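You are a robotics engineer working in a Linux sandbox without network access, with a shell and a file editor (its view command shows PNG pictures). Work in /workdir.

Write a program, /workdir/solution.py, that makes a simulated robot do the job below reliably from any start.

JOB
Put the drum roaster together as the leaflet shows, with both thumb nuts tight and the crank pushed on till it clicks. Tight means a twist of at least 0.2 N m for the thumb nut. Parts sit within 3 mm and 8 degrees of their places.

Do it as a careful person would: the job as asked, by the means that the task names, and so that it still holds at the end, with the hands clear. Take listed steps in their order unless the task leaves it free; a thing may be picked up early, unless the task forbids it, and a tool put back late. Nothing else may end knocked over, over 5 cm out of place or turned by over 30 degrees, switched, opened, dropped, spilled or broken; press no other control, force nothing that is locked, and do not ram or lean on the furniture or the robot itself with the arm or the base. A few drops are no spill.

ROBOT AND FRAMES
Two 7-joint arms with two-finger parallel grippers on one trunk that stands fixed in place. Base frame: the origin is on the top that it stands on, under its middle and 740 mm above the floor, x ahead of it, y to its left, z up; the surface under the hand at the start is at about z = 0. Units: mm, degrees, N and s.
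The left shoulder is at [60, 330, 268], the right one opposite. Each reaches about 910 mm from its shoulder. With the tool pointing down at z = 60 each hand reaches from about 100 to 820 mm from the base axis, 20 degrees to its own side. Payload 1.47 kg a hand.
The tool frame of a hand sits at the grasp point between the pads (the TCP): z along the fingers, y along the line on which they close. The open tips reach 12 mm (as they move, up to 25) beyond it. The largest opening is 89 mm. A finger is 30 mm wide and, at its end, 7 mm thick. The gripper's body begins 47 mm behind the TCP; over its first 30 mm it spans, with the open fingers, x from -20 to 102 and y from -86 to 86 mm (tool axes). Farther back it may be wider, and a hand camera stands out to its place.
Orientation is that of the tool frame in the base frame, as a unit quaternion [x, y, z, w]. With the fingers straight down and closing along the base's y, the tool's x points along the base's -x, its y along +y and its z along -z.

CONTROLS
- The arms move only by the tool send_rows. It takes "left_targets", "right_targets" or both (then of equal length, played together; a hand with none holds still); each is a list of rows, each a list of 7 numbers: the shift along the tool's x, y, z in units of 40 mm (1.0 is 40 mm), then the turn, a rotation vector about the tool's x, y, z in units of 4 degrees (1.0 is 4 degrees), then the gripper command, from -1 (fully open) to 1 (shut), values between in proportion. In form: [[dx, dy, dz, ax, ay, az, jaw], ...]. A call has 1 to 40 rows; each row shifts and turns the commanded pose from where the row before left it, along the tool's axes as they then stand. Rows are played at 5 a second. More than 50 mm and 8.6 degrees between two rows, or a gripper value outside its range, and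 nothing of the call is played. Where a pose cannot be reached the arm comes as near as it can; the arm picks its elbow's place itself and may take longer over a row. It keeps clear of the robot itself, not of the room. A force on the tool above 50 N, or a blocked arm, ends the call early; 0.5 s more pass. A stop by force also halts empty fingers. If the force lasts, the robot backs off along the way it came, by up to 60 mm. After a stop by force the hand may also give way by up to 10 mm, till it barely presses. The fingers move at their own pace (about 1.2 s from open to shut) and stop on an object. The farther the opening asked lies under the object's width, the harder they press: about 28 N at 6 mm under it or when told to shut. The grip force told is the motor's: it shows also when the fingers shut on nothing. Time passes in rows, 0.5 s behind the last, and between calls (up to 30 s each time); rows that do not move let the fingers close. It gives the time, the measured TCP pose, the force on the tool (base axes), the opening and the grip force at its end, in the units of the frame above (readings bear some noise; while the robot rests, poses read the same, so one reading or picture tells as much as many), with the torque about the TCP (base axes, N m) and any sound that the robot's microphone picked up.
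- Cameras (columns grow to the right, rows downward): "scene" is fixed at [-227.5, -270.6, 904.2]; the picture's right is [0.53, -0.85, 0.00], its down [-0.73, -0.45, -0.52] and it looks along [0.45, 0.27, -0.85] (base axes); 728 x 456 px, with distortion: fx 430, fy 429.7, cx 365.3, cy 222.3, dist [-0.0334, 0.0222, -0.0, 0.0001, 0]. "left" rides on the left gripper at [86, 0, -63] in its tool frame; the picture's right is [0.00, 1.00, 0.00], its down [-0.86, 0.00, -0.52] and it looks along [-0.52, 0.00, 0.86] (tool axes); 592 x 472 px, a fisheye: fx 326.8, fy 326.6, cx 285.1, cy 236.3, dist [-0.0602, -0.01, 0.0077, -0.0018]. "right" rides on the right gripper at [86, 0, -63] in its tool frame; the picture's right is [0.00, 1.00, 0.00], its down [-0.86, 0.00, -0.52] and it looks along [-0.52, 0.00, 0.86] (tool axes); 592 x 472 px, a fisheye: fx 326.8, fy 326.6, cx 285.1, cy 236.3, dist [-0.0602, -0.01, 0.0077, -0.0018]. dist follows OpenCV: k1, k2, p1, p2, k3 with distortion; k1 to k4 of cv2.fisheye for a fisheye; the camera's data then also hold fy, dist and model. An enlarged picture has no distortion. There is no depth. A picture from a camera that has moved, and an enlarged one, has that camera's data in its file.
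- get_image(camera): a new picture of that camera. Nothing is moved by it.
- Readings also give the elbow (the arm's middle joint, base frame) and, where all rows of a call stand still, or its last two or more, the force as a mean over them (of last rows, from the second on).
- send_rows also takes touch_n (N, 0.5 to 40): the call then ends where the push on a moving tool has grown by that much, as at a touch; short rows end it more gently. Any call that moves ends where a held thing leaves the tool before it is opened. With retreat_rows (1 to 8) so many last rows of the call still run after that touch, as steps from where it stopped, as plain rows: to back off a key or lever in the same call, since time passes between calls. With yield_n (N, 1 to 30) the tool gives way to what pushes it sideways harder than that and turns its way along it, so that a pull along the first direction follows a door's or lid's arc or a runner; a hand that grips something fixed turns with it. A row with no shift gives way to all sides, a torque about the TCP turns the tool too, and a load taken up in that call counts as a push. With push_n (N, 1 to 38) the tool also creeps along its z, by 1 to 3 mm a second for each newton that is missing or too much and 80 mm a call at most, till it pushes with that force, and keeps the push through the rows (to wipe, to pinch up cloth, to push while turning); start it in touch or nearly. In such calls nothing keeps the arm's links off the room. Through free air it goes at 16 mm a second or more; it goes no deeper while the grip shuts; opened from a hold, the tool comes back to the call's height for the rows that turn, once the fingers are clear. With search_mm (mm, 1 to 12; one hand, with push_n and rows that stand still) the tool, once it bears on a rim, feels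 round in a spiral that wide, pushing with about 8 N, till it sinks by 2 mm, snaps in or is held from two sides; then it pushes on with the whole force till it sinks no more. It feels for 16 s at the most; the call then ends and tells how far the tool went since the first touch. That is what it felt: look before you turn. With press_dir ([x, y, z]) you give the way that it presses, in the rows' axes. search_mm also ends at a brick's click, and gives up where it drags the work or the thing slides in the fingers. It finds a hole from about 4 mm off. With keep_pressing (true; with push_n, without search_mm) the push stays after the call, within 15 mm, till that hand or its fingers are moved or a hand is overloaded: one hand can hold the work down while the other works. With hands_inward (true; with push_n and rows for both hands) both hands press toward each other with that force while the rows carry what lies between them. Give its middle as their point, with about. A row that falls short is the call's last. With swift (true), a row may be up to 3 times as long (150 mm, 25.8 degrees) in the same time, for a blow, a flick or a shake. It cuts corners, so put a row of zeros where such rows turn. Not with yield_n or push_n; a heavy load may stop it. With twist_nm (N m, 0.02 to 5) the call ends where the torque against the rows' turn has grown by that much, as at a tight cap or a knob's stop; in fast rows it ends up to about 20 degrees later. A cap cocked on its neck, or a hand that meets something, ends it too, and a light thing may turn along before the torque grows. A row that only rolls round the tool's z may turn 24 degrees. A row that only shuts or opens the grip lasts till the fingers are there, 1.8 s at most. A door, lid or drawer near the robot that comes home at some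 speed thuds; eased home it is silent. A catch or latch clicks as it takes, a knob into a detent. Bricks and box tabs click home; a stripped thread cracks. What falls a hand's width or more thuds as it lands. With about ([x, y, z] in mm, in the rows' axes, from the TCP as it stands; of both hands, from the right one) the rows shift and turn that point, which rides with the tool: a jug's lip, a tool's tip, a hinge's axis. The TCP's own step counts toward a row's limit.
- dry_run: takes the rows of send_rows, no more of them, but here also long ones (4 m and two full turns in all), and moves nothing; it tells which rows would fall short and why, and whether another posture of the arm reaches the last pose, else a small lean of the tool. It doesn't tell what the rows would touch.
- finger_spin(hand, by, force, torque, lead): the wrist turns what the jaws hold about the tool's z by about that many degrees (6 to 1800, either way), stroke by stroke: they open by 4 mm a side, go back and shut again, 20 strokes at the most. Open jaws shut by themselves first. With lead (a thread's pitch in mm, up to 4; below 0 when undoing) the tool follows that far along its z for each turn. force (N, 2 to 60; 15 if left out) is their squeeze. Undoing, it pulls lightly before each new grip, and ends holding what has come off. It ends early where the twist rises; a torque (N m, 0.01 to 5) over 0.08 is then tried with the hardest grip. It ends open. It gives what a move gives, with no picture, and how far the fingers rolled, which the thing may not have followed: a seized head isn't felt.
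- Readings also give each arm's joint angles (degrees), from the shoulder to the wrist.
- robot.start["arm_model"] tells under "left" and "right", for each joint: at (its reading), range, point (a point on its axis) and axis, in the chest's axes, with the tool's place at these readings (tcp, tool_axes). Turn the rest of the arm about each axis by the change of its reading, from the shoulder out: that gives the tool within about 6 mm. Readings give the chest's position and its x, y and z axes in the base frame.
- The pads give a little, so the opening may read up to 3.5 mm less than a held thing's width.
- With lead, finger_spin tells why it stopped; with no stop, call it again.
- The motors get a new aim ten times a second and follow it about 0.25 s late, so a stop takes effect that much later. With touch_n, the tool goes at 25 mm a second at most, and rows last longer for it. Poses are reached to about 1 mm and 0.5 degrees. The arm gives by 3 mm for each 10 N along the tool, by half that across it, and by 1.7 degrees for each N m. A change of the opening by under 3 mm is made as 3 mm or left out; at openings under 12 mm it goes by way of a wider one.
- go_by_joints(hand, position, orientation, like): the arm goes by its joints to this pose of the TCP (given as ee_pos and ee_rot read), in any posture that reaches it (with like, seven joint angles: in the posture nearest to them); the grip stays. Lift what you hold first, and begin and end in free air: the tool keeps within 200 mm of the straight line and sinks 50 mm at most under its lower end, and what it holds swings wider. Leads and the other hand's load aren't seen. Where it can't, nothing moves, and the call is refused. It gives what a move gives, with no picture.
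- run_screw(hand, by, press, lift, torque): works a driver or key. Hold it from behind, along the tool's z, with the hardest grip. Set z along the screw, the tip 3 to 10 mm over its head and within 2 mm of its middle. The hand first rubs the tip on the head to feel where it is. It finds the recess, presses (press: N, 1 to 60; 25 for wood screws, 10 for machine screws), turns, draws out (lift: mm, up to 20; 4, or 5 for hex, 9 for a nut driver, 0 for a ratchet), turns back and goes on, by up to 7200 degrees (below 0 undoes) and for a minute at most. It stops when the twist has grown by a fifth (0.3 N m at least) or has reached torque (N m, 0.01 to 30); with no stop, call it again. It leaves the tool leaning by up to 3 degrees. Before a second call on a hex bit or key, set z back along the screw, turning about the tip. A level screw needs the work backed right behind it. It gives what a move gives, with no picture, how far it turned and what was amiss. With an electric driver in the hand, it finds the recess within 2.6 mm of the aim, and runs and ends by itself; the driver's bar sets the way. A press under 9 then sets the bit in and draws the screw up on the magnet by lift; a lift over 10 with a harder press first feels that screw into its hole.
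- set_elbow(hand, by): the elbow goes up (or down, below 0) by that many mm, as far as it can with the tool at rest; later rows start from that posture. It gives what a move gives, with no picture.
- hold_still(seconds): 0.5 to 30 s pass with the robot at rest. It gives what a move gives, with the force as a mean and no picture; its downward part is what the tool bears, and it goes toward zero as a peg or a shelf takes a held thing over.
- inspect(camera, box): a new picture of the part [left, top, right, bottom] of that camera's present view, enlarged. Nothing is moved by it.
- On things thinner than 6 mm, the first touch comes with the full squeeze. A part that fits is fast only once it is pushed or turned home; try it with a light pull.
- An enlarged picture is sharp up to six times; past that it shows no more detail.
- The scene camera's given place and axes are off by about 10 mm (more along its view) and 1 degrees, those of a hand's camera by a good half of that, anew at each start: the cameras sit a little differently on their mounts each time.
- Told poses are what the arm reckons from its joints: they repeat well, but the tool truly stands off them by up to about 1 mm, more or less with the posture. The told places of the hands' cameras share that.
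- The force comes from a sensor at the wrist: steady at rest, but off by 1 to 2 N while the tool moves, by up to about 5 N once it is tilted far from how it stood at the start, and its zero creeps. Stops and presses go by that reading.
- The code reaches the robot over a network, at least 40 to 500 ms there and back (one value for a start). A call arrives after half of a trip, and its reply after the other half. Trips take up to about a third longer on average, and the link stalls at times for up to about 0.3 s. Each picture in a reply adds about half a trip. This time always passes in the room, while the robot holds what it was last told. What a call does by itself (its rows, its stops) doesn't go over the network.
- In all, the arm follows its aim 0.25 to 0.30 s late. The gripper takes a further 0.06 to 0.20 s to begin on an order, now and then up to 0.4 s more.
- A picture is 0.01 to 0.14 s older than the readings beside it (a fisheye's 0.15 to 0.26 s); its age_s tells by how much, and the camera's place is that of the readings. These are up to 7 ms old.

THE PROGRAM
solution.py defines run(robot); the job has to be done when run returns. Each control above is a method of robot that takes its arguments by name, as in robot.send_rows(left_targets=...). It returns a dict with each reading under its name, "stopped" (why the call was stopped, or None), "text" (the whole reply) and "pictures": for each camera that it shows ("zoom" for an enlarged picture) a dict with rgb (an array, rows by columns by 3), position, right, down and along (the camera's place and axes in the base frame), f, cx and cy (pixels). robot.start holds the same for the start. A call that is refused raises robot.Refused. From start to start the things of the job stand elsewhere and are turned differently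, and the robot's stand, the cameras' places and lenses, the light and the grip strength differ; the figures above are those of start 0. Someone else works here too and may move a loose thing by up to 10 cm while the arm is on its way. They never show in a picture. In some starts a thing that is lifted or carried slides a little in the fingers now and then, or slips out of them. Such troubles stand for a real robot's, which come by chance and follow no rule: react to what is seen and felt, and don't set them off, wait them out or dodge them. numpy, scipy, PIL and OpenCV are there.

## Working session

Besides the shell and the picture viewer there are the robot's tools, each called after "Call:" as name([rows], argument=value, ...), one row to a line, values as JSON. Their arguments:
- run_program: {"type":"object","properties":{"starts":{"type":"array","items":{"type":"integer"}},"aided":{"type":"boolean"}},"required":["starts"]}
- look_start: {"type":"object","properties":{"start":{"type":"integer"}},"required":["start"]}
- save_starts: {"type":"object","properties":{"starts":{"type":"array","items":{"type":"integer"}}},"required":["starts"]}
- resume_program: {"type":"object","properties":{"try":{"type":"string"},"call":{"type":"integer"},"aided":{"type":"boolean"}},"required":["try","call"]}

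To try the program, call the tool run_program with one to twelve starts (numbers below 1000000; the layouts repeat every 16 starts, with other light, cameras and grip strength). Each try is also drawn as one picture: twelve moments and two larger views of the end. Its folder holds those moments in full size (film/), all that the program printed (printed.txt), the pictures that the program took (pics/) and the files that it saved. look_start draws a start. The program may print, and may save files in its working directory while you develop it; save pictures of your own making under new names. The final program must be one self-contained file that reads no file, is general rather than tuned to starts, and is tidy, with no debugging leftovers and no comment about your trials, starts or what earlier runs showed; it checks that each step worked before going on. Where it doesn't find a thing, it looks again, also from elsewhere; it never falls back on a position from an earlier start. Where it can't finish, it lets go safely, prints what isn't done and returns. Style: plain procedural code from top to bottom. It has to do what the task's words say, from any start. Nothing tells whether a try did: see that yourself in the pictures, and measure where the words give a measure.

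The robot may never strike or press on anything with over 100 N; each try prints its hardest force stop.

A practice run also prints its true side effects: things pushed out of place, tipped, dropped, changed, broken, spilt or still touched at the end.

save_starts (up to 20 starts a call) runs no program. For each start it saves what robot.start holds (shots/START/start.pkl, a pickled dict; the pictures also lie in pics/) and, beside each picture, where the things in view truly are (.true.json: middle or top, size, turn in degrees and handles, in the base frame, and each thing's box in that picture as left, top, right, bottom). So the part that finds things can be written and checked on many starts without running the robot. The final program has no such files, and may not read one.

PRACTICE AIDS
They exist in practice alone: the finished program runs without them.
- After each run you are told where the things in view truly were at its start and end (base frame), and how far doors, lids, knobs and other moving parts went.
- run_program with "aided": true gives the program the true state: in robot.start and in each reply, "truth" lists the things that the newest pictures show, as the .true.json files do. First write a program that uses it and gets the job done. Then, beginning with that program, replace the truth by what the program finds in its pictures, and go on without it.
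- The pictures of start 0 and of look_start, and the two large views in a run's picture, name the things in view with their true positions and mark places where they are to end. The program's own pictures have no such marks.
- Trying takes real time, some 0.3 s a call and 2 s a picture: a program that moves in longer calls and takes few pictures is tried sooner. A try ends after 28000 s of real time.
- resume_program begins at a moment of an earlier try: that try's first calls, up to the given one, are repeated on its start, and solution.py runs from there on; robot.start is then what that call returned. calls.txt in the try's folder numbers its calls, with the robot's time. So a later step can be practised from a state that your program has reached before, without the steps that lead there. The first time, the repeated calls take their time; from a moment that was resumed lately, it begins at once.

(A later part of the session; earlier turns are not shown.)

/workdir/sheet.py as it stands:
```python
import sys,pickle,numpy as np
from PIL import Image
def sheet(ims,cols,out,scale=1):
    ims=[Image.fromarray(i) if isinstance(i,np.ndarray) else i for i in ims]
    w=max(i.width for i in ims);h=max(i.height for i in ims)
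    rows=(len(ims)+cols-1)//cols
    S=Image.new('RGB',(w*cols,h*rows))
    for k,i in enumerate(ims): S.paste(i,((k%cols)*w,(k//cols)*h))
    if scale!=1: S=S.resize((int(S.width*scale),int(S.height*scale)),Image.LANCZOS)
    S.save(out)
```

```bash
cd /workdir; for s in 8 11; do echo == $s; sed -n '/ pan \(left\|right\)/,$p' runs/008_start$s/log.txt | cut -c1-220 | head -90; done
```

```text
== 8
[64 68] pan right 51 4 False
[65 68]    . go_b l 0  [329.0, 598.8, 398.2] F [0.1, 0.2, 0.2] T [-0.04, 0.0, -0.01] w 88.8 [-43 -17  -2 106  -1  91   0] [-45 -17   0 107   0  91   0]   
[66 100]    . send l 2  [329.0, 598.6, 398.2] F [0.0, 0.1, 0.0] T [-0.02, -0.01, -0.01] w 88.8     
[67 101]    . send r 3  [427.5, -428.6, 398.0] F [0.0, -0.4, -0.1] T [0.06, 0.0, -0.01] w 62.8     
[68 103]    . go_b r 0  [427.5, -428.6, 398.0] F [-0.1, -0.6, 0.0] T [0.09, -0.01, 0.0] w 62.8 [-15 -17   0 107   0  91   0] [-15 -17   0 107   0  91   0]   
[69 104]    . go_b r 0  [329.7, -230.2, 339.5] F [0.1, -0.5, 0.1] T [0.08, 0.0, 0.0] w 62.8 [ 20 -37   0 131   0  86  20] [ 20 -37   0 131   0  86  20]   
[70 106]    . go_b r 0  [161.3, 174.3, 94.4] F [0.0, -1.0, 0.2] T [0.15, 0.01, -0.01] w 62.8 [ 77  18   2 117  -1  45 -11] [ 79  18   0 117   0  45 -12]   
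[71 108]    . send r 2  [161.4, 174.0, 94.5] F [0.2, -0.4, -0.2] T [0.07, 0.03, 0.0] w 62.8     
[72 108]   sight pan [-1.26  0.81  0.6   0.07  0.01  0.55] 0.64
[73 108]    . send r 10 {'touch_n': 6} [163.5, 172.8, 50.3] F [0.2, -0.4, 0.0] T [0.07, 0.02, 0.0] w 62.8     
[74 111]    . send r 3  [163.0, 173.9, 50.9] F [0.2, -0.6, 0.1] T [0.09, 0.02, -0.01] w 62.8     
[75 113]    . send r 3  [162.9, 173.8, 50.9] F [0.1, -0.3, -0.1] T [0.05, 0.01, 0.0] w 62.8     
[76 114]    . send r 3  [163.0, 172.8, 50.5] F [0.2, -0.4, 0.1] T [0.07, 0.02, 0.0] w 62.8     
[77 115]    . send r 3  [163.1, 172.9, 50.3] F [0.1, -0.1, -0.1] T [0.02, 0.01, 0.0] w 62.8     
[78 116]   sight pan [-0.06 -0.33  0.43  0.19  0.   -0.03] 0.64
[79 116]    . send r 6 {'touch_n': 6} [162.9, 174.2, 25.4] F [0.1, -0.3, 0.0] T [0.04, 0.02, 0.0] w 62.8     
[80 118]    . send r 3  [162.8, 174.3, 25.6] F [0.2, -0.3, 0.0] T [0.04, 0.03, 0.0] w 62.8     
[81 119]    . send r 3  [163.3, 173.3, 26.4] F [0.3, -0.3, 0.1] T [0.06, 0.04, 0.0] w 62.8     
[82 121]    . send r 3  [163.0, 174.2, 25.6] F [0.2, -0.4, 0.2] T [0.06, 0.02, 0.0] w 62.8     
[83 122]    . send r 3  [163.0, 174.2, 25.5] F [0.1, -0.5, 0.1] T [0.08, 0.02, 0.0] w 62.8     
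[84 123]    . send r 3  [162.6, 174.1, 26.3] F [0.4, -0.3, 0.0] T [0.09, 0.01, 0.0] w 49.2     
[85 125]    . send r 4  [162.4, 173.6, 34.0] F [0.3, -0.4, -0.7] T [0.06, 0.04, -0.01] w 49.2     
[86 126]    . send r 7  [163.3, 174.5, 96.4] F [0.3, -0.4, -0.6] T [0.06, 0.05, -0.01] w 49.2     
[87 128]   grip pan [ 0.26 -0.38  0.22 -0.01 -0.28  0.24] 0.66
[88 128]    . go_b r 0  [332.9, 10.8, 269.5] F [0.2, -0.4, -0.6] T [0.05, 0.03, 0.0] w 49.2 [  53   -8   -2  118    0   69 -125] [  51   -8    0  118    0   69 -125]   
[89 132]    . go_b r 0  [332.8, 11.1, 183.9] F [0.1, -0.3, -0.1] T [0.04, 0.02, -0.01] w 49.2 [  52   -3   -1  128    0   55 -126] [  51   -3    0  128    0   55 -125]   
[90 133]    . send r 2  [332.4, 11.3, 184.2] F [0.2, -0.4, -0.7] T [0.07, 0.03, -0.01] w 49.2     
[91 134]   grip pan [ 0.3   0.23  0.04 -0.05  0.16 -0.13] 0.66
[91 134]   stand [ 0.47 -0.48 -1.11 -0.03  0.04 -0.42] 0.61
[92 134]    . send r 11  [332.5, 10.0, 51.9] F [0.1, -0.4, -0.5] T [0.06, 0.02, 0.0] w 49.2     
[93 137]    . send r 3  [332.6, 10.5, 51.9] F [0.2, -0.5, -0.4] T [0.08, 0.03, -0.01] w 49.2     
[94 138]    . send r 3  [333.1, 10.8, 52.8] F [0.3, -0.3, -0.6] T [0.06, 0.04, 0.0] w 49.2     
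[95 139]    . send r 3  [332.6, 10.7, 52.3] F [0.2, -0.4, -0.6] T [0.06, 0.02, 0.0] w 49.2     
[96 140]   grip pan [ 0.36 -0.36  0.33  0.11 -0.11  0.39] 0.64
[96 140]   stand [ 0.18  0.1  -0.27 -0.01  0.   -0.06] 0.65
[97 140]    . send r 3  [332.0, 10.2, 43.0] F [0.3, -0.4, -0.4] T [0.06, 0.04, 0.0] w 49.2     
[98 142]    . send r 3  [332.6, 11.7, 43.0] F [0.2, -0.4, -0.5] T [0.06, 0.03, 0.01] w 49.2     
[99 143]    . send r 3  [333.0, 10.7, 43.6] F [0.3, -0.4, -0.4] T [0.06, 0.04, 0.0] w 49.2     
[100 144]    . send r 9 {'touch_n': 5} [333.7, 11.2, 32.5] F [0.6, -0.2, 0.0] T [0.02, 0.04, 0.01] w 49.2   stopped in row 9 (right hand): the force on the tool changed by as much as was asked; the commanded pose now lie
[100 146]   seated [-0.35  0.82 -0.83]
[101 146]    . send r 3  [333.7, 11.3, 32.5] F [0.3, -0.4, 0.1] T [0.06, 0.03, 0.01] w 55.5     
[102 148]    . send r 13  [334.1, 11.5, 181.9] F [0.3, -0.3, 0.0] T [0.05, 0.04, 0.0] w 55.5     
[103 151]   inspect pan [-0.53  0.8  -1.81 -0.06 -0.12  0.34] 0.76
[103 151] burner right 42 14 False
[104 151]    . send r 3  [334.1, 11.4, 181.7] F [0.4, -0.3, 0.1] T [0.05, 0.05, 0.0] w 55.5     
[105 153]    . go_b r 0  [334.7, 11.3, 269.8] F [0.1, 0.0, 0.0] T [0.0, 0.02, 0.01] w 55.5 [  48   -7    2  118    1   69 -126] [  49   -7    2  118    1   70 -126]   
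[106 155]    . go_b r 0  [459.4, -9.5, 105.8] F [0.2, -0.8, -0.2] T [0.12, 0.02, 0.01] w 55.5 [  38   17    1  117    0   47 -111] [  39   17    0  117    0   46 -111]   
[107 156]    . send r 2  [459.5, -9.6, 106.4] F [0.2, -0.4, 0.1] T [0.06, 0.03, 0.0] w 55.5     
[108 157]   sight burner [ 0.92 -0.37  0.33  0.08 -0.   -0.  ] 0.81
[109 157]    . send r 11 {'touch_n': 6} [457.5, -9.8, 60.6] F [0.3, -0.3, 0.2] T [0.04, 0.04, 0.01] w 55.5     
[110 160]    . send r 3  [458.9, -10.6, 61.8] F [0.3, -0.3, 0.2] T [0.05, 0.05, 0.0] w 55.5     
[111 161]    . send r 3  [458.5, -9.8, 60.6] F [0.4, -0.4, 0.2] T [0.06, 0.06, 0.01] w 55.5     
[112 162]    . send r 3  [458.6, -9.9, 61.5] F [0.2, -0.2, 0.3] T [0.03, 0.04, 0.01] w 55.5     
[113 163]   sight burner [-0.1   0.3   0.17  0.05 -0.03 -0.  ] 0.79
[114 163]    . send r 7 {'touch_n': 6} [458.7, -10.3, 35.6] F [0.4, -0.2, 0.1] T [0.04, 0.06, 0.01] w 55.5     
[115 166]    . send r 3  [458.7, -10.3, 37.0] F [0.4, -0.3, 0.3] T [0.05, 0.06, 0.01] w 55.5     
[116 167]    . send r 3  [458.7, -10.3, 36.0] F [0.4, -0.4, 0.2] T [0.06, 0.05, 0.01] w 55.5     
[117 168]    . send r 3  [458.7, -10.3, 36.2] F [0.3, -0.6, 0.5] T [0.08, 0.05, 0.01] w 42.0     
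[118 170]    . send r 4  [458.6, -10.5, 44.2] F [0.3, -0.3, -0.7] T [0.05, 0.04, 0.0] w 42.0     
[119 171]    . send r 7  [459.2, -10.7, 106.6] F [0.3, -0.4, -0.6] T [0.06, 0.05, 0.0] w 42.0     
[120 173]   grip burner [ 0.15 -0.23 -0.12 -0.05 -0.19  0.  ] 0.78
[121 173]    . go_b r 0  [459.3, -10.4, 270.3] F [0.2, -0.4, -0.5] T [0.06, 0.04, 0.01] w 42.0 [  35    7    4  102   -1   71 -111] [  36    7    3  102    0   71 -111]   
[122 175]    . go_b r 0  [331.7, 10.7, 183.5] F [0.1, -0.5, -0.5] T [0.07, 0.03, 0.0] w 42.0 [  41   -4   11  129    1   55 -126] [  51   -3    0  128    0   55 -125]   
[123 176]    . send r 2  [332.5, 11.0, 183.8] F [0.4, -0.3, -0.8] T [0.05, 0.06, 0.01] w 42.0     
[124 177]    . send r 3  [332.7, 10.0, 183.3] F [0.3, -0.4, -0.7] T [0.06, 0.05, 0.01] w 42.0     
[125 178]    . send r 3  [332.6, 10.8, 184.2] F [0.4, -0.3, -0.7] T [0.05, 0.06, 0.01] w 42.0     
[126 180]    . send r 3  [331.8, 10.3, 183.7] F [0.3, -0.3, -0.6] T [0.05, 0.05, 0.0] w 42.0     
[127 181]    . send r 3  [332.9, 10.6, 183.2] F [0.3, -0.2, -0.6] T [0.04, 0.06, 0.0] w 42.0     
[128 182]   grip burner [-0.06 -0.13 -0.18  0.03  0.1  -0.  ] 0.82
[128 182]   stand [-0.34 -0.2   0.25 -0.02 -0.   -0.11] 0.72
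[129 182]    . send r 11  [331.5, 10.0, 62.9] F [0.3, -0.6, -0.8] T [0.1, 0.04, 0.01] w 42.0     
[130 185]    . send r 3  [332.2, 11.2, 62.6] F [0.2, -0.6, -0.7] T [0.1, 0.03, 0.0] w 42.0     
[131 186]   grip burner [ 0.04  0.12  0.08 -0.03  0.   -0.  ] 0.8
[131 186]   stand [ 0.29  0.07  0.03  0.   -0.   -0.04] 0.82
[132 186]    . send r 3  [332.6, 10.8, 54.3] F [0.4, -0.5, -0.6] T [0.07, 0.07, 0.01] w 42.0     
[133 188]    . send r 3  [332.4, 10.7, 53.8] F [0.1, -0.3, -0.7] T [0.05, 0.01, 0.01] w 42.0     
[134 189]    . send r 9 {'touch_n': 5} [332.6, 10.9, 44.8] F [0.2, -0.7, 0.8] T [0.05, 0.05, 0.0] w 42.0   stopped in row 8 (right hand): the force on the tool changed by as much as was asked; the commanded pose now lies
[134 191]   seated [-0.11  0.52  0.92]
[135 191]    . send r 3  [331.6, 10.7, 45.0] F [0.2, -0.4, 0.3] T [0.06, 0.04, 0.0] w 46.8     
[136 192]    . send r 12  [332.3, 11.0, 185.3] F [0.3, -0.5, 0.2] T [0.08, 0.05, 0.0] w 46.8     
[137 195]   inspect burner [ 0.22 -0.3   0.61  0.14  0.02 -0.  ] 0.83
[137 195] ring right 34 7 False
[138 195]    . send r 3  [332.3, 10.9, 185.1] F [0.2, -0.7, 0.3] T [0.1, 0.03, 0.0] w 46.8     
[139 197]    . go_b r 0  [105.3, -96.6, 97.8] F [0.4, -0.5, 0.1] T [0.08, 0.06, 0.01] w 46.8 [ 78 -37   1 172   1  45 109] [ 79 -37   0 172   0  45 109]   
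[140 202]    . send r 2  [105.4, -96.5, 97.9] F [0.4, -0.5, 0.1] T [0.07, 0.06, 0.01] w 46.8     
[141 203]   sight ring [ 0.11 -1.46  0.34 -0.01  0.   -0.  ] 0.41
[142 203]    . send r 10 {'touch_n': 6} [106.4, -98.5, 52.2] F [0.3, -0.4, 0.0] T [0.07, 0.04, 0.0] w 46.8     
[143 206]    . send r 3  [106.4, -98.6, 53.2] F [0.3, -0.7, 0.3] T [0.11, 0.05, 0.0] w 46.8     
[144 207]    . send r 3  [107.0, -97.2, 53.2] F [0.3, -0.5, 0.2] T [0.09, 0.05, 0.01] w 46.8     
[145 209]    . send r 3  [107.0, -97.1, 53.3] F [0.3, -0.4, 0.2] T [0.06, 0.05, 0.01] w 46.8     
== 11
[64 84] pan left 2.4 14 True
[65 84]    . go_b r 0  [329.3, -598.3, 397.5] F [-0.2, -0.1, 0.0] T [0.01, -0.03, 0.01] w 88.8 [-43 -17  -2 107   0  91   0] [-45 -17   0 107   0  91   0]   
[66 116]    . send r 2  [328.5, -599.0, 397.7] F [-0.2, 0.0, 0.0] T [-0.01, -0.03, 0.0] w 88.8     
[67 118]    . send l 3  [272.6, 400.4, 301.4] F [0.3, 0.2, -0.4] T [-0.02, 0.04, -0.01] w 14.0     
[68 121]    . go_b l 0  [369.2, 169.9, 335.9] F [0.3, 0.1, -0.5] T [-0.02, 0.05, -0.01] w 14.0 [ 25 -31   1 130   3  75  -3] [ 26 -31   0 130   3  75  -3]   
[69 124]    . go_b l 0  [184.7, -153.2, 269.6] F [0.1, 0.0, -0.6] T [0.0, 0.02, 0.0] w 14.0 [ 68   4   8 105   0  71  19] [ 76   4   0 105   0  71  19]   
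[70 126]    . go_b l 0  [184.3, -154.6, 99.2] F [0.3, 0.2, -0.4] T [-0.03, 0.06, 0.0] w 14.0 [ 73  16   3 120  -1  45  20] [ 76  15   0 120   0  44  19]   
[71 128]    . send l 2  [184.3, -154.5, 99.2] F [0.2, 0.2, -0.4] T [-0.03, 0.05, 0.0] w 14.0     
[72 130]   sight pan [-0.34 -0.88  0.21 -0.11  0.22  0.02] 0.69
[73 130]    . send l 11 {'touch_n': 6} [183.9, -154.2, 53.8] F [0.2, 0.1, -0.4] T [-0.02, 0.03, 0.0] w 14.0     
[74 133]    . send l 3  [184.1, -154.2, 53.9] F [0.3, 0.2, -0.4] T [-0.03, 0.05, 0.0] w 14.0     
[75 135]    . send l 3  [183.3, -154.8, 54.1] F [0.2, 0.4, -0.5] T [-0.05, 0.03, 0.0] w 14.0     
[76 136]    . send l 3  [183.3, -154.7, 54.1] F [0.3, 0.4, -0.5] T [-0.05, 0.05, 0.0] w 14.0     
[77 137]    . send l 3  [184.6, -154.9, 54.1] F [0.0, 0.0, 0.0] T [0.0, 0.01, -0.01] w 14.0     
[78 139]   sight pan [ 0.52 -0.1   0.38  0.04  0.07  0.02] 0.66
[79 139]    . send l 6 {'touch_n': 6} [184.2, -154.2, 29.0] F [0.2, 0.0, -0.6] T [0.0, 0.04, 0.0] w 14.0     
[80 141]    . send l 3  [184.2, -154.3, 29.2] F [0.2, 0.1, -0.4] T [-0.02, 0.03, 0.0] w 14.0     
[81 143]    . send l 3  [184.1, -154.2, 29.1] F [-0.1, 0.5, -0.1] T [0.02, 0.03, 0.0] w 2.7     
[82 145]    . send l 4  [184.8, -154.7, 37.6] F [0.0, 0.0, -1.5] T [0.03, -0.02, -0.01] w 2.7     
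[83 146]    . send l 7  [184.3, -154.1, 98.8] F [-0.1, -0.1, -1.2] T [0.02, -0.04, -0.01] w 2.7     
[84 149]   grip pan [ 0.1   0.47 -0.22  0.15  0.02  0.28] 0.55
[85 149]    . go_b l 0  [184.1, -153.5, 270.1] F [-1.5, 0.9, -4.3] T [0.31, -0.17, -0.2] w 5.9 [ 70   5   6 104   0  72  19] [ 71   5   5 105   0  71  19]   
[86 151]    . go_b l 0  [537.3, 315.4, 270.0] F [0.0, 0.1, -1.1] T [0.01, -0.03, 0.0] w 2.7 [ 26   0 -24 110   0  70 -54] [  2   0   0 110   0  70 -55]   
[87 154]    . go_b l 0  [537.6, 315.5, 98.9] F [0.3, 0.2, -1.1] T [0.0, 0.03, 0.0] w 2.7 [  2  12   0 125   0  43 -55] [  2  12   0 125   0  43 -55]   
[88 156]    . send l 2  [537.0, 316.1, 98.3] F [0.3, 0.5, -1.2] T [-0.04, 0.03, 0.0] w 2.7     
[89 158]   grip pan [ 0.48 -0.18  0.95  0.4  -0.58  0.11] 0.6
[90 158]    . send l 14 {'touch_n': 6} [536.4, 316.8, 34.1] F [0.2, 0.3, -0.7] T [-0.01, 0.02, 0.0] w 2.7     
[91 162]    . send l 14 {'touch_n': 3} [537.6, 317.1, 30.4] F [0.2, 0.0, -0.2] T [0.03, -0.01, -0.01] w 2.7   stopped in row 8 (left hand): the force on the tool changed by as much as was asked; the commanded pose now li
[92 164]    . send l 3  [537.1, 316.9, 30.3] F [0.0, 0.4, -0.5] T [-0.06, 0.02, 0.0] w 8.1     
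[93 165]    . send l 7  [537.6, 317.7, 100.6] F [0.3, 0.2, -0.5] T [-0.03, 0.05, -0.01] w 8.1     
[93 168] pan left 51 14 False
[94 168]    . send l 3  [537.6, 317.6, 100.4] F [0.3, 0.3, -0.5] T [-0.04, 0.06, -0.01] w 63.2     
[95 170]    . go_b l 0  [491.9, 286.4, 96.0] F [0.2, 0.1, -0.5] T [-0.01, 0.03, -0.01] w 63.2 [ 12   5  -6 135   0  40 129] [  6   5   0 135  -1  40 130]   
[96 174]    . send l 2  [491.9, 286.3, 96.0] F [0.2, 0.1, -0.5] T [-0.01, 0.03, -0.01] w 63.2     
[97 176]   sight pan [ 0.64  0.44 -0.13  0.14 -0.1   0.35] 0.67
[98 176]    . send l 11 {'touch_n': 6} [492.8, 285.7, 51.0] F [0.2, 0.0, -0.3] T [-0.01, 0.03, 0.0] w 63.2     
[99 179]    . send l 3  [493.3, 285.6, 50.0] F [-0.1, 0.4, -0.3] T [-0.06, -0.01, 0.0] w 63.2     
[100 181]    . send l 3  [492.4, 286.4, 51.0] F [-0.1, 0.3, -0.5] T [-0.03, 0.0, -0.01] w 63.2     
[101 182]    . send l 3  [492.1, 285.1, 51.0] F [0.0, 0.2, -0.3] T [-0.03, 0.0, -0.01] w 63.2     
[102 183]    . send l 3  [493.1, 285.5, 50.2] F [-0.2, 0.3, -0.5] T [-0.04, -0.02, -0.01] w 63.2     
[103 185]   sight pan [-0.03 -0.29 -0.08  0.16 -0.03  0.01] 0.62
[104 185]    . send l 6 {'touch_n': 6} [491.8, 286.0, 25.3] F [0.3, 0.1, -0.2] T [-0.02, 0.06, 0.0] w 63.2     
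[105 187]    . send l 3  [491.8, 286.0, 25.4] F [0.2, 0.1, -0.3] T [-0.01, 0.03, 0.0] w 63.2     
[106 189]    . send l 3  [492.6, 287.0, 25.9] F [-0.1, 0.3, -0.1] T [-0.05, -0.01, -0.01] w 63.2     
[107 190]    . send l 3  [492.5, 285.9, 25.6] F [0.2, 0.2, -0.2] T [-0.04, 0.03, -0.01] w 63.2     
[108 191]    . send l 3  [492.6, 285.9, 26.9] F [0.5, -0.2, 1.7] T [0.11, -0.11, -0.05] w 49.1     
[109 193]    . send l 4  [491.7, 286.1, 33.5] F [0.3, 0.3, -1.1] T [-0.03, 0.06, -0.01] w 49.1     
[110 195]    . send l 7  [492.7, 285.8, 97.3] F [-0.1, 0.1, -1.1] T [0.0, -0.02, -0.02] w 49.1     
[111 197]   grip pan [-0.01  0.26  0.05 -0.01 -0.26 -0.07] 0.59
[112 197]    . go_b l 0  [492.3, 285.7, 270.2] F [-0.1, 0.1, -1.0] T [-0.01, -0.01, -0.01] w 49.1 [  6  -8  -1 119   0  69 129] [  7  -8  -1 119   0  69 129]   
[113 200]    . go_b l 0  [374.3, -86.2, 270.0] F [0.3, 0.5, -1.0] T [-0.07, 0.05, -0.01] w 49.1 [  48    9    5  100   -1   72 -120] [  53    9    0   99    0   72 -121]   
[114 205]    . go_b l 0  [374.4, -86.2, 183.9] F [-0.2, 0.3, -1.2] T [-0.04, -0.03, -0.01] w 49.1 [  48   12    6  109   -2   59 -120] [  53   12    0  109    0   59 -121]   
[115 207]    . send l 2  [374.5, -86.4, 184.2] F [-0.1, 0.4, -1.0] T [-0.06, -0.01, 0.0] w 49.1     
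[116 208]   grip pan [-0.32 -0.09  0.03  0.08  0.14  0.17] 0.56
[116 208]   stand [-0.18  0.1  -0.41 -0.05 -0.02  0.03] 0.62
[117 208]    . send l 11  [373.6, -86.1, 52.9] F [0.0, 0.1, -1.0] T [-0.01, 0.01, 0.0] w 49.1     
[118 211]    . send l 3  [373.6, -86.1, 52.6] F [-0.1, 0.1, -1.2] T [-0.02, -0.01, -0.01] w 49.1     
[119 213]    . send l 3  [373.6, -86.1, 52.4] F [0.0, 0.1, -0.9] T [-0.01, 0.01, -0.01] w 49.1     
[120 214]    . send l 3  [374.6, -86.5, 53.4] F [0.1, 0.3, -1.0] T [-0.04, 0.03, -0.01] w 49.1     
[121 216]   grip pan [ 0.6   0.13 -0.05 -0.01 -0.23  0.05] 0.62
[121 216]   stand [-0.31  0.1  -0.14 -0.02  0.   -0.  ] 0.65
[122 216]    . send l 3  [374.2, -84.9, 43.9] F [-0.1, 0.0, -1.1] T [0.0, -0.02, 0.0] w 49.1     
[123 217]    . send l 3  [375.3, -85.9, 43.5] F [-0.1, 0.1, -1.1] T [-0.01, -0.02, -0.01] w 49.1     
[124 219]    . send l 3  [374.9, -86.2, 43.2] F [0.1, 0.1, -1.3] T [-0.01, 0.01, -0.01] w 49.1     
[125 220]    . send l 3  [374.9, -85.9, 44.0] F [-0.1, 0.3, -0.8] T [-0.04, -0.01, -0.01] w 49.1     
[126 222]    . send l 9 {'touch_n': 5} [375.1, -86.3, 33.0] F [-0.7, 0.8, 1.6] T [0.13, -0.08, 0.04] w 49.1   stopped in row 9 (left hand): the force on the tool changed by as much as was asked; the commanded pose now li
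[126 224]   seated [ 0.58  0.33 -0.68]
[127 224]    . send l 3  [375.1, -86.3, 33.0] F [-0.2, 0.6, -0.4] T [-0.1, -0.02, -0.01] w 55.6     
[128 226]    . send l 12  [375.4, -86.0, 182.6] F [0.0, 0.1, -0.2] T [-0.01, -0.01, -0.01] w 55.6     
[129 229]   inspect pan [ 0.68  0.28 -1.51  0.02 -0.06 -0.16] 0.76
[129 229] burner left 42 14 False
[130 229]    . send l 3  [375.4, -86.0, 182.6] F [-0.1, 0.1, -0.3] T [-0.02, -0.02, -0.01] w 55.6     
[131 232]    . go_b l 0  [375.5, -85.7, 270.1] F [-0.1, 0.5, -0.5] T [-0.07, -0.02, -0.01] w 55.6 [  48    9    5  100    0   72 -120] [  49    9    4   99    0   72 -120]   
[132 233]    . go_b l 0  [466.4, 59.6, 270.0] F [0.0, 0.3, -0.3] T [-0.05, 0.0, -0.01] w 55.6 [ 42   2  -9 108   0  70 104] [ 34   2   0 108   0  70 104]   
[133 238]    . go_b l 0  [465.9, 59.2, 106.1] F [-0.2, 0.2, -0.1] T [-0.03, -0.03, -0.01] w 55.6 [ 33  13   1 122   0  45 104] [ 34  13   0 123   0  45 104]   
[134 240]    . send l 2  [465.9, 59.2, 106.0] F [-0.2, 0.1, -0.1] T [-0.03, -0.02, -0.01] w 55.6     
[135 241]   sight burner [-0.82  0.23  0.29  0.15  0.02 -0.  ] 0.74
[136 241]    . send l 10 {'touch_n': 6} [466.8, 58.7, 60.3] F [-0.2, 0.2, -0.4] T [-0.04, -0.03, 0.0] w 55.6     
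[137 244]    . send l 3  [466.8, 58.5, 61.5] F [0.2, 0.3, -0.3] T [-0.04, 0.02, -0.01] w 55.6     
[138 246]    . send l 3  [467.4, 59.4, 61.8] F [-0.1, 0.5, -0.5] T [-0.08, -0.02, -0.01] w 55.6     
[139 247]    . send l 3  [466.4, 59.4, 61.4] F [-0.2, 0.4, -0.1] T [-0.06, -0.03, -0.01] w 55.6     
[140 248]    . send l 3  [466.4, 59.3, 61.4] F [-0.2, 0.3, -0.3] T [-0.05, -0.03, -0.01] w 55.6     
[141 250]   sight burner [-0.2  -0.05  0.18  0.1   0.01 -0.  ] 0.76
[142 250]    . send l 6 {'touch_n': 6} [466.9, 58.9, 35.6] F [-0.2, 0.5, -0.2] T [-0.07, -0.02, -0.01] w 55.6     
[143 252]    . send l 3  [466.7, 59.0, 36.6] F [-0.2, 0.4, -0.4] T [-0.06, -0.02, -0.01] w 55.6     
[144 254]    . send l 3  [466.8, 59.0, 36.5] F [-0.1, 0.2, -0.4] T [-0.03, -0.01, -0.01] w 55.6     
[145 255]    . send l 3  [466.9, 58.9, 36.6] F [0.0, 0.5, -0.2] T [-0.1, 0.0, 0.0] w 41.3     
[146 257]    . send l 4  [467.1, 58.9, 43.8] F [-0.1, 0.4, -1.2] T [-0.06, -0.02, -0.02] w 41.3     
[147 258]    . send l 7  [467.2, 59.0, 107.1] F [-0.3, 0.3, -0.5] T [-0.05, -0.05, -0.01] w 41.3     
[148 261]   grip burner [ 0.34 -0.2  -0.35 -0.26 -0.08 -0.  ] 0.8
```

```bash
cd /workdir && ls && wc -l src/* && cat build.sh x1.py dev_wrap.py h.py && cat src/a_base.py
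```

```text
build.sh
dev_wrap.py
ex.py
fitter.py
geo.py
h.py
lay.py
lib0.py
m1.py
m2.py
m3.py
m4.py
pics
runs
sheet.py
shots
solution.py
src
start0
t1.py
t2.py
t3.py
t4.py
t5.py
t6.py
t7.py
t8.py
v
x1.py
  279 src/a_base.py
  183 src/b_vision.py
  148 src/c_detect.py
  287 src/d_arms.py
  103 src/e_survey.py
  205 src/f_handling.py
   68 src/g_job.py
 1273 total
#!/bin/bash
# build.sh [extra file] ; FINAL=1 leaves out the dev wrapper
cd /workdir
python - "$@" <<'P'
import glob,sys,os
parts=[open(f).read().strip('\n') for f in sorted(glob.glob('src/[a-y]_*.py'))]+[open(f).read().strip('\n') for f in sys.argv[1:]]
s='\n\n\n'.join(parts)+'\n'
if not os.environ.get('FINAL'): s+=open('dev_wrap.py').read()
open('solution.py','w').write(s); compile(s,'solution.py','exec'); print(len(s.split('\n')),'lines')
P
def run(robot):
    begin(robot)
    for step in STEPS[:7]:
        fit_part(*step)


# ---- dev only
import pickle, time, traceback, builtins
np.set_printoptions(precision=2, suppress=True, linewidth=200)
LOG = open("log.txt", "w")
VIEWS = []
def print(*a, **k):
    builtins.print("[%d %.0f]" % (CALLS[0], state.get("reading", {}).get("time", 0)), *a, **k, file=LOG, flush=True)
CALLS = [0, None]
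class Spy:
    def __init__(self, robot):
        self.r, self.start, self.Refused = robot, robot.start, robot.Refused
    def __getattr__(self, name):
        def call(**k):
            try:
                r = getattr(self.r, name)(**k)
            except self.Refused as e:
                print("  !", name, "refused", e); raise
            CALLS[0] += 1
            if r.get("truth"): CALLS[1] = r["truth"]
            h = k.get("hand") or ("left" if "left_targets" in k else "right")
            if name not in ("get_image", "inspect", "dry_run"):
                extra = r["text"].split("\n")[0][:300] if name == "finger_spin" or "search_mm" in k else ""
                print("   .", name[:4], h[0], len(k.get(h + "_targets", [])), {a: b for a, b in k.items() if a not in (h + "_targets", "hand", "position", "orientation", "like")} or "",
                      r[h + "_ee_pos"], "F", r[h + "_wrist_force"], "T", r[h + "_torque"], "w", r[h + "_grip_width"], np.round(r[h + "_joint angles"]).astype(int) if name[0] == "g" else "",
                      np.round(k["like"]).astype(int) if "like" in k else "", r["stopped"] or "", r.get("sound") or "", extra)
            return r
        return call
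_make_view = make_view
def make_view(picture, hand):
    v = _make_view(picture, hand)
    VIEWS.append(dict(v, call=CALLS[0], truth=CALLS[1]))
    return v
_run = run
def run(robot):
    try:
        _run(Spy(robot))
    except Exception:
        traceback.print_exc(); print(traceback.format_exc())
    for v in VIEWS:
        v["rgb"] = cv2.imencode(".png", v["rgb"])[1]
    keep = {k: v for k, v in state.items() if k in ("things", "mount", "walls", "arms", "stand", "clutter")}
    pickle.dump(dict(views=VIEWS, state=keep, reading={k: v for k, v in state["reading"].items() if k != "pictures"}), open("pics.pkl", "wb"))
import pickle,sys,time,glob
for f in sorted(glob.glob('/workdir/src/[a-y]_*.py')): exec(compile(open(f).read(),f,'exec'))
from sheet import sheet
from lay import truth
np.set_printoptions(precision=2,suppress=True,linewidth=200)
state['mount']={h:np.eye(4) for h in HANDS}
if 'tool_pose' not in globals():
    def tool_pose(h):
        r=state['reading']; T=frame(r[h+'_ee_pos']); T[:3,:3]=Rotation.from_quat(r[h+'_ee_rot']).as_matrix(); return T
    def opening_of(h): return state['reading'][h+'_grip_width']
def draw(view,kind,pose,im=None,col=(255,0,0),blockers=()):
    im=view['rgb'].copy() if im is None else im
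    pts,n,sc=outline(SHAPES[kind],pose,view,blockers)
    for u in project(view,transform(pose,pts)): cv2.circle(im,(int(u[0]*16),int(u[1]*16)),10,col,-1,cv2.LINE_AA,4)
    return im
def start_views(s):
    state['reading']=pickle.load(open(f'/workdir/shots/{s}/start.pkl','rb'))
    return [make_view(state['reading']['pictures'][h],h) for h in HANDS]
def load(run,start='*'):
    d=pickle.load(open(glob.glob(f'/workdir/runs/{run:03d}_start{start}/pics.pkl')[0],'rb'))
    for v in d['views']: v['rgb']=cv2.imdecode(v['rgb'],1)
    state.update(d['state']); state['reading']=d['reading']; state['lens']={v['hand']:v for v in d['views'][:2]}
    return d['views']
"""Assemble the drum roaster.

The hand cameras are calibrated on the roaster's stand and the bench is surveyed. Then each part is
located closely, picked up, measured in the hand, lined up with its seat, lowered by touch and checked.
Lengths are in mm, angles in degrees, and poses are 4 x 4 matrices in the base frame.
"""
import functools
import itertools

import cv2
import numpy as np
from scipy.optimize import least_squares
from scipy.spatial.distance import cdist
from scipy.spatial.transform import Rotation

HANDS = ("right", "left")
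AXES = np.eye(3)
state = {}


class Trouble(Exception):
    """A step did not work out."""


# ---------------------------------------------------------------- poses

def frame(at=(0, 0, 0), rx=0.0, ry=0.0, rz=0.0):
    """A pose at a point, turned about x, then y, then z."""
    pose = np.eye(4)
    pose[:3, 3] = at
    for axis, angle in zip(AXES, (rx, ry, rz)):
        if angle:
            pose[:3, :3] = cv2.Rodrigues(axis * np.radians(angle))[0] @ pose[:3, :3]
    return pose


def twist(vector):
    """A pose from a shift and a rotation vector."""
    pose = frame(vector[:3])
    pose[:3, :3] = cv2.Rodrigues(np.radians(np.asarray(vector[3:], float)))[0]
    return pose


def untwist(pose):
    return np.r_[pose[:3, 3], Rotation.from_matrix(pose[:3, :3]).as_rotvec(degrees=True)]


def inverse(pose):
    return np.linalg.inv(pose)


def transform(pose, points):
    return np.asarray(points, float) @ pose[:3, :3].T + pose[:3, 3]


def shifted(pose, by):
    return frame(by) @ pose


def raised(pose, by):
    return shifted(pose, (0, 0, by))


def heading(pose):
    return np.degrees(np.arctan2(pose[1, 0], pose[0, 0]))


def gap(a, b):
    """Distance and angle between two poses."""
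    difference = untwist(inverse(a) @ b)
    return np.linalg.norm(difference[:3]), np.linalg.norm(difference[3:])


def angle_between(a, b):
    return np.degrees(np.arccos(np.clip(a @ b, -1, 1)))


def span(limit, step):
    count = int(limit / step + 1e-6)
    return np.arange(-count, count + 1) * float(step)


# ---------------------------------------------------------------- shapes
# A shape holds points on its sharp edges with their directions, points on the axes of its round
# faces (for their outlines) and convex solids, each given by its bounding planes.

def shape(*pieces):
    return {key: np.concatenate([np.zeros((0, width))] + [piece[key] for piece in pieces if key in piece])
            for key, width in (("edges", 6), ("rounds", 9))} | {
        "solids": [solid for piece in pieces for solid in piece.get("solids", [])]}


def line(a, b, spacing):
    a, b = np.array(a, float), np.array(b, float)
    length = np.linalg.norm(b - a)
    count = max(1, int(length / spacing))
    share = (np.arange(count)[:, None] + 0.5) / count
    return {"edges": np.c_[a + share * (b - a), np.tile((b - a) / length, (count, 1))]}


def rectangle(x0, x1, y0, y1, z, spacing):
    corners = [(x0, y0, z), (x1, y0, z), (x1, y1, z), (x0, y1, z)]
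    return shape(*[line(corners[i - 1], corners[i], spacing) for i in range(4)])


def circle(centre, radius, spacing, axis=2):
    u, v = AXES[(axis + 1) % 3], AXES[(axis + 2) % 3]
    a = np.linspace(0, 2 * np.pi, max(8, int(2 * np.pi * radius / spacing)), endpoint=False)[:, None]
    return {"edges": np.c_[centre + radius * (np.cos(a) * u + np.sin(a) * v), np.cos(a) * v - np.sin(a) * u]}


def block(x0, x1, y0, y1, z0, z1):
    low, high = np.minimum([x0, y0, z0], [x1, y1, z1]), np.maximum([x0, y0, z0], [x1, y1, z1])
    return {"solids": [np.r_[np.c_[AXES, -high], np.c_[-AXES, low]]]}


def box(x0, x1, y0, y1, z0, z1, spacing):
    uprights = [line((x, y, z0), (x, y, z1), spacing) for x in (x0, x1) for y in (y0, y1)]
    return shape(rectangle(x0, x1, y0, y1, z0, spacing), rectangle(x0, x1, y0, y1, z1, spacing),
                 block(x0, x1, y0, y1, z0, z1), *uprights)


def turned(origin, profile, spacing, axis=2, smooth=()):
    """A body of revolution from (height, radius) pairs; the pairs listed in smooth show no edge."""
    origin, along = np.array(origin, float), AXES[axis]
    a = np.arange(20)[:, None] * np.pi / 10
    around = np.cos(a) * AXES[(axis + 1) % 3] + np.sin(a) * AXES[(axis + 2) % 3]
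    pieces = [circle(origin + t * along, r, spacing, axis) for i, (t, r) in enumerate(profile) if i not in smooth]
    for (t0, r0), (t1, r1) in zip(profile, profile[1:]):
        if t1 == t0:
            continue
        slope, count = (r1 - r0) / (t1 - t0), int((t1 - t0) / spacing)
        normals = around - slope * along
        sides = np.c_[normals, -normals @ (origin + t0 * along) - 0.988 * r0] / np.hypot(1, slope)
        ends = [np.r_[along, -origin[axis] - t1], np.r_[-along, origin[axis] + t0]]
        rounds = [np.r_[origin + (t0 + s * (t1 - t0)) * along, along, r0 + s * (r1 - r0), slope, side]
                  for s in (np.arange(count) + 0.5) / max(count, 1) for side in (-1, 1) if abs(slope) < 0.5]
        pieces.append({"solids": [np.r_[sides, ends]], "rounds": np.reshape(rounds, (-1, 9))})
    return shape(*pieces)


def solids_at(form, pose):
    back = inverse(pose)
    return [solid @ back for solid in form["solids"]]


def solids_of(thing):
    return solids_at(SHAPES[thing["kind"]], thing["pose"])


def points_of(thing):
    return transform(thing["pose"], SHAPES[thing["kind"]]["edges"][:, :3])


def per_solid(solids, points):
    """The distance (a safe lower bound) of each point from each solid."""
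    planes = np.concatenate(solids)
    starts = np.cumsum([0] + [len(solid) for solid in solids[:-1]])
    return np.maximum.reduceat(planes[:, :3] @ points.T + planes[:, 3:], starts)


def distances(solids, points):
    return per_solid(solids, points).min(0) if solids else np.full(len(points), 1e3)


def hidden(solids, points, eye):
    """Which points the solids hide from the eye."""
    covered = np.zeros(len(points), bool)
    for planes in solids:
        a = points @ planes[:, :3].T + planes[:, 3] + 0.15
        b = planes[:, :3] @ eye + planes[:, 3] + 0.15
        t = a / np.where(a == b, 1e-9, a - b)
        enter = np.where((a > 0) & (b <= 0), t, 0).max(1)
        leave = np.where((a <= 0) & (b > 0), t, 1).min(1)
        covered |= (enter < leave) & ~((a > 0) & (b > 0)).any(1)
    return covered


# ---------------------------------------------------------------- the roaster
# The stand's x runs along the drum toward the crank, its y toward the back, its z up from its plate.

PLATE, POST_TOP, STUD_TOP, POST_X, PIN_Y, DRUM_REST = 6.0, 118.5, 146.6, 85.0, 18.0, 52.0


def rail(x0, x1, y0, y1, top):
    return shape(box(x0, x1, y0, y1, 0, top - 1.5, 7), rectangle(x0 + 1.5, x1 - 1.5, y0 + 1.5, y1 - 1.5, top, 7))


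def stand_shape():
    pieces = [rectangle(-108.5, 108.5, -58.5, 70.3, 0, 7), block(-108.5, 108.5, -58.5, 70.3, -PLATE, 0),
              rectangle(-35, 35, -56, -39.9, 0.2, 3), rail(-30, 30, 30, 36, 6.7), rail(-30, 30, -36, -30, 6.7)]
    for side in (-1, 1):
        x = side * POST_X
        pieces += [circle((side * 100.9, y, 0.6), 2.65, 1.5) for y in (-50, 61.9)]
        pieces += [rail(side * 39 - 11, side * 39 + 11, y, y + 7, 15.7) for y in (46, 57)]
        pieces += [rail(side * 59 - 3, side * 59 + 3, -20, 20, 6.7),
                   box(x - 6.8, x + 6.8, -27.8, 27.8, 0, 114, 7),
                   box(x - 6.8, x + 6.8, -27.8, -5.5, 114, POST_TOP, 2.5),
                   box(x - 6.8, x + 6.8, 5.5, 27.8, 114, POST_TOP, 2.5),
                   turned((x, -PIN_Y, 0), [(POST_TOP, 3), (126.1, 3), (128.6, 1.8)], 1.2, smooth=[1]),
                   turned((x, PIN_Y, 0), [(POST_TOP, 3), (133, 3), (145.1, 3), (STUD_TOP, 2)], 1.2, smooth=[2])]
    return shape(*pieces)


SPLINE = turned((0, 0, 0), [(101.2, 4), (114.5, 4), (117, 2.8)], 1.5, axis=0, smooth=[0, 1])
SHAPES = {
    "stand": stand_shape(),
    "pan": shape(*[box(s * 52.6, s * 55, -29, 29, 0, 18, 3) for s in (-1, 1)],
                 *[box(-52.6, 52.6, s * 26.6, s * 29, 0, 18, 3) for s in (-1, 1)],
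                 block(-55, 55, -29, 29, 0, 2), circle((0, 0, 9), 23, 3), circle((0, 0, 9), 25.5, 3)),
    "burner": shape(turned((0, 0, 0), [(0, 21), (29.2, 21), (32.2, 18), (32.2, 12), (39.5, 12), (40.8, 10.85)], 2.5),
                    circle((0, 0, 41), 7.9, 2.5)),
    "ring": shape(turned((0, 0, 0), [(0, 17), (18, 17)], 2), circle((0, 0, 18), 14.1, 2)),
    "screen": shape(rectangle(-62, 62, 10.4, 13, 95, 2), box(-62, 62, 10.4, 13, 0, 95, 9),
                    *[rectangle(s * 59.4, s * 62, -13, 10.4, 95, 2) for s in (-1, 1)],
                    *[box(s * 59.4, s * 62, -13, 10.4, 0, 95, 9) for s in (-1, 1)]),
    "drum": shape(turned((0, 0, 0), [(-48, 45), (48, 45)], 5, axis=0),
                  *[circle((x, 0, 0), 45, 5, axis=0) for x in (-40, 40)],
                  turned((0, 0, 0), [(-99.4, 5), (-76.5, 5), (-76.5, 11), (-48, 11)], 2, axis=0),
                  turned((0, 0, 0), [(48, 11), (76.5, 11), (76.5, 5), (101.2, 5)], 2, axis=0), SPLINE),
    "spline": SPLINE,
    "cap": shape(box(-8, 8, -27, 27, 0, 14, 2), *[circle((0, y, 14), 3.8, 1.2) for y in (-PIN_Y, PIN_Y)]),
    "nut": shape(turned((0, 0, 0), [(4, 12.4), (14, 12.1)], 1.5), circle((0, 0, 14), 3.35, 1)),
    "crank": shape(turned((0, 0, 0), [(0, 11), (18, 11), (21, 10)], 2, axis=0, smooth=[1]),
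                   circle((0, 0, 0), 4.6, 2, axis=0), box(1, 6.8, 9, 61.7, -6.8, 6.8, 2.5),
                   turned((0, 54, 0), [(7, 7), (14, 10), (45, 11), (56, 9), (59, 5)], 2.5, axis=0, smooth=[1, 2, 4])),
    "drum rest": box(-40, 40, -32, 32, 0, 12, 10),
    "leaflet": shape({"solids": [np.r_[block(-215, 215, 0, 195, 0, 268)["solids"][0], [[0, -0.892, 0.452, 0]]]]}),
}


# ---------------------------------------------------------------- the hand

def tip_depth(opening):
    """How far the fingertips reach beyond the TCP."""
    return np.interp(opening, [0, 16, 30, 45, 60, 70, 89], [24.8, 25.3, 24.9, 23.5, 21.2, 18.9, 12.3])


def finger_boxes(opening):
    tip, inner = tip_depth(opening), opening / 2
    return [(x0, x1, side * y0, side * y1, z0, z1) for side in (-1, 1) for x0, x1, y0, y1, z0, z1 in (
        (-15.3, 15.3, inner, inner + 7, tip - 42, tip),
        (-8.5, 8.5, inner + 7, inner + 13, tip - 42, tip - 10),
        (-14, 14, inner + 2, inner + 19, -47, tip - 39),
        (-9, 9, inner + 19, inner + 35, -65, tip - 47),
        (-9, 9, inner + 35, 53 + 0.39 * opening, -68 - 0.2 * opening, tip - 57))]


BODY_BOXES = [(-21, 29, -52, 52, -80, -45), (-38, 38, -52, 52, -185, -80), (-56, -38, -20, 20, -116, -79),
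              (38, 78, -7, 7, -125, -82), (75, 110, -16, 16, -95, -47)]


TRUNK = shape(turned((0, 0, 0), [(0, 48), (45, 48), (45, 38), (90, 38), (90, 22), (650, 22), (650, 40), (900, 40)], 50),
              block(-125, 80, -27, 27, 85, 112),
              *[turned((60, y, 0), [(0, 65), (12, 65)], 50) for y in (-330, 330)],
              *[block(-60, 20, y - 35, y + 35, 0, 60) for y in (-330, 330)])


@functools.cache
def hand_shape(opening):
    """The hand's solids, and points all over its surface, in the tool frame."""
    boxes, skin = finger_boxes(opening) + BODY_BOXES, []
    for x0, x1, y0, y1, z0, z1 in boxes:
        spacing = 10 if z1 > -40 else 20
        ticks = [np.linspace(a, b, 2 + int(abs(b - a) / spacing)) for a, b in ((x0, x1), (y0, y1), (z0, z1))]
        grid = np.stack(np.meshgrid(*ticks, indexing="ij"), -1)
        outer = np.ones(grid.shape[:3], bool)
        outer[1:-1, 1:-1, 1:-1] = False
        skin.append(grid[outer])
    return shape(*[block(*limits) for limits in boxes]) | {"skin": np.concatenate(skin)}


def finger_solids(tool, opening):
    """The fingers, a little enlarged, as things that block the view."""
    boxes = [block(x0 - 1.5, x1 + 1.5, min(y0, y1) - 1.5, max(y0, y1) + 1.5, z0, z1 + 1.5)
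             for x0, x1, y0, y1, z0, z1 in finger_boxes(opening)]
    return solids_at(shape(*boxes, block(*BODY_BOXES[0])), tool)
```

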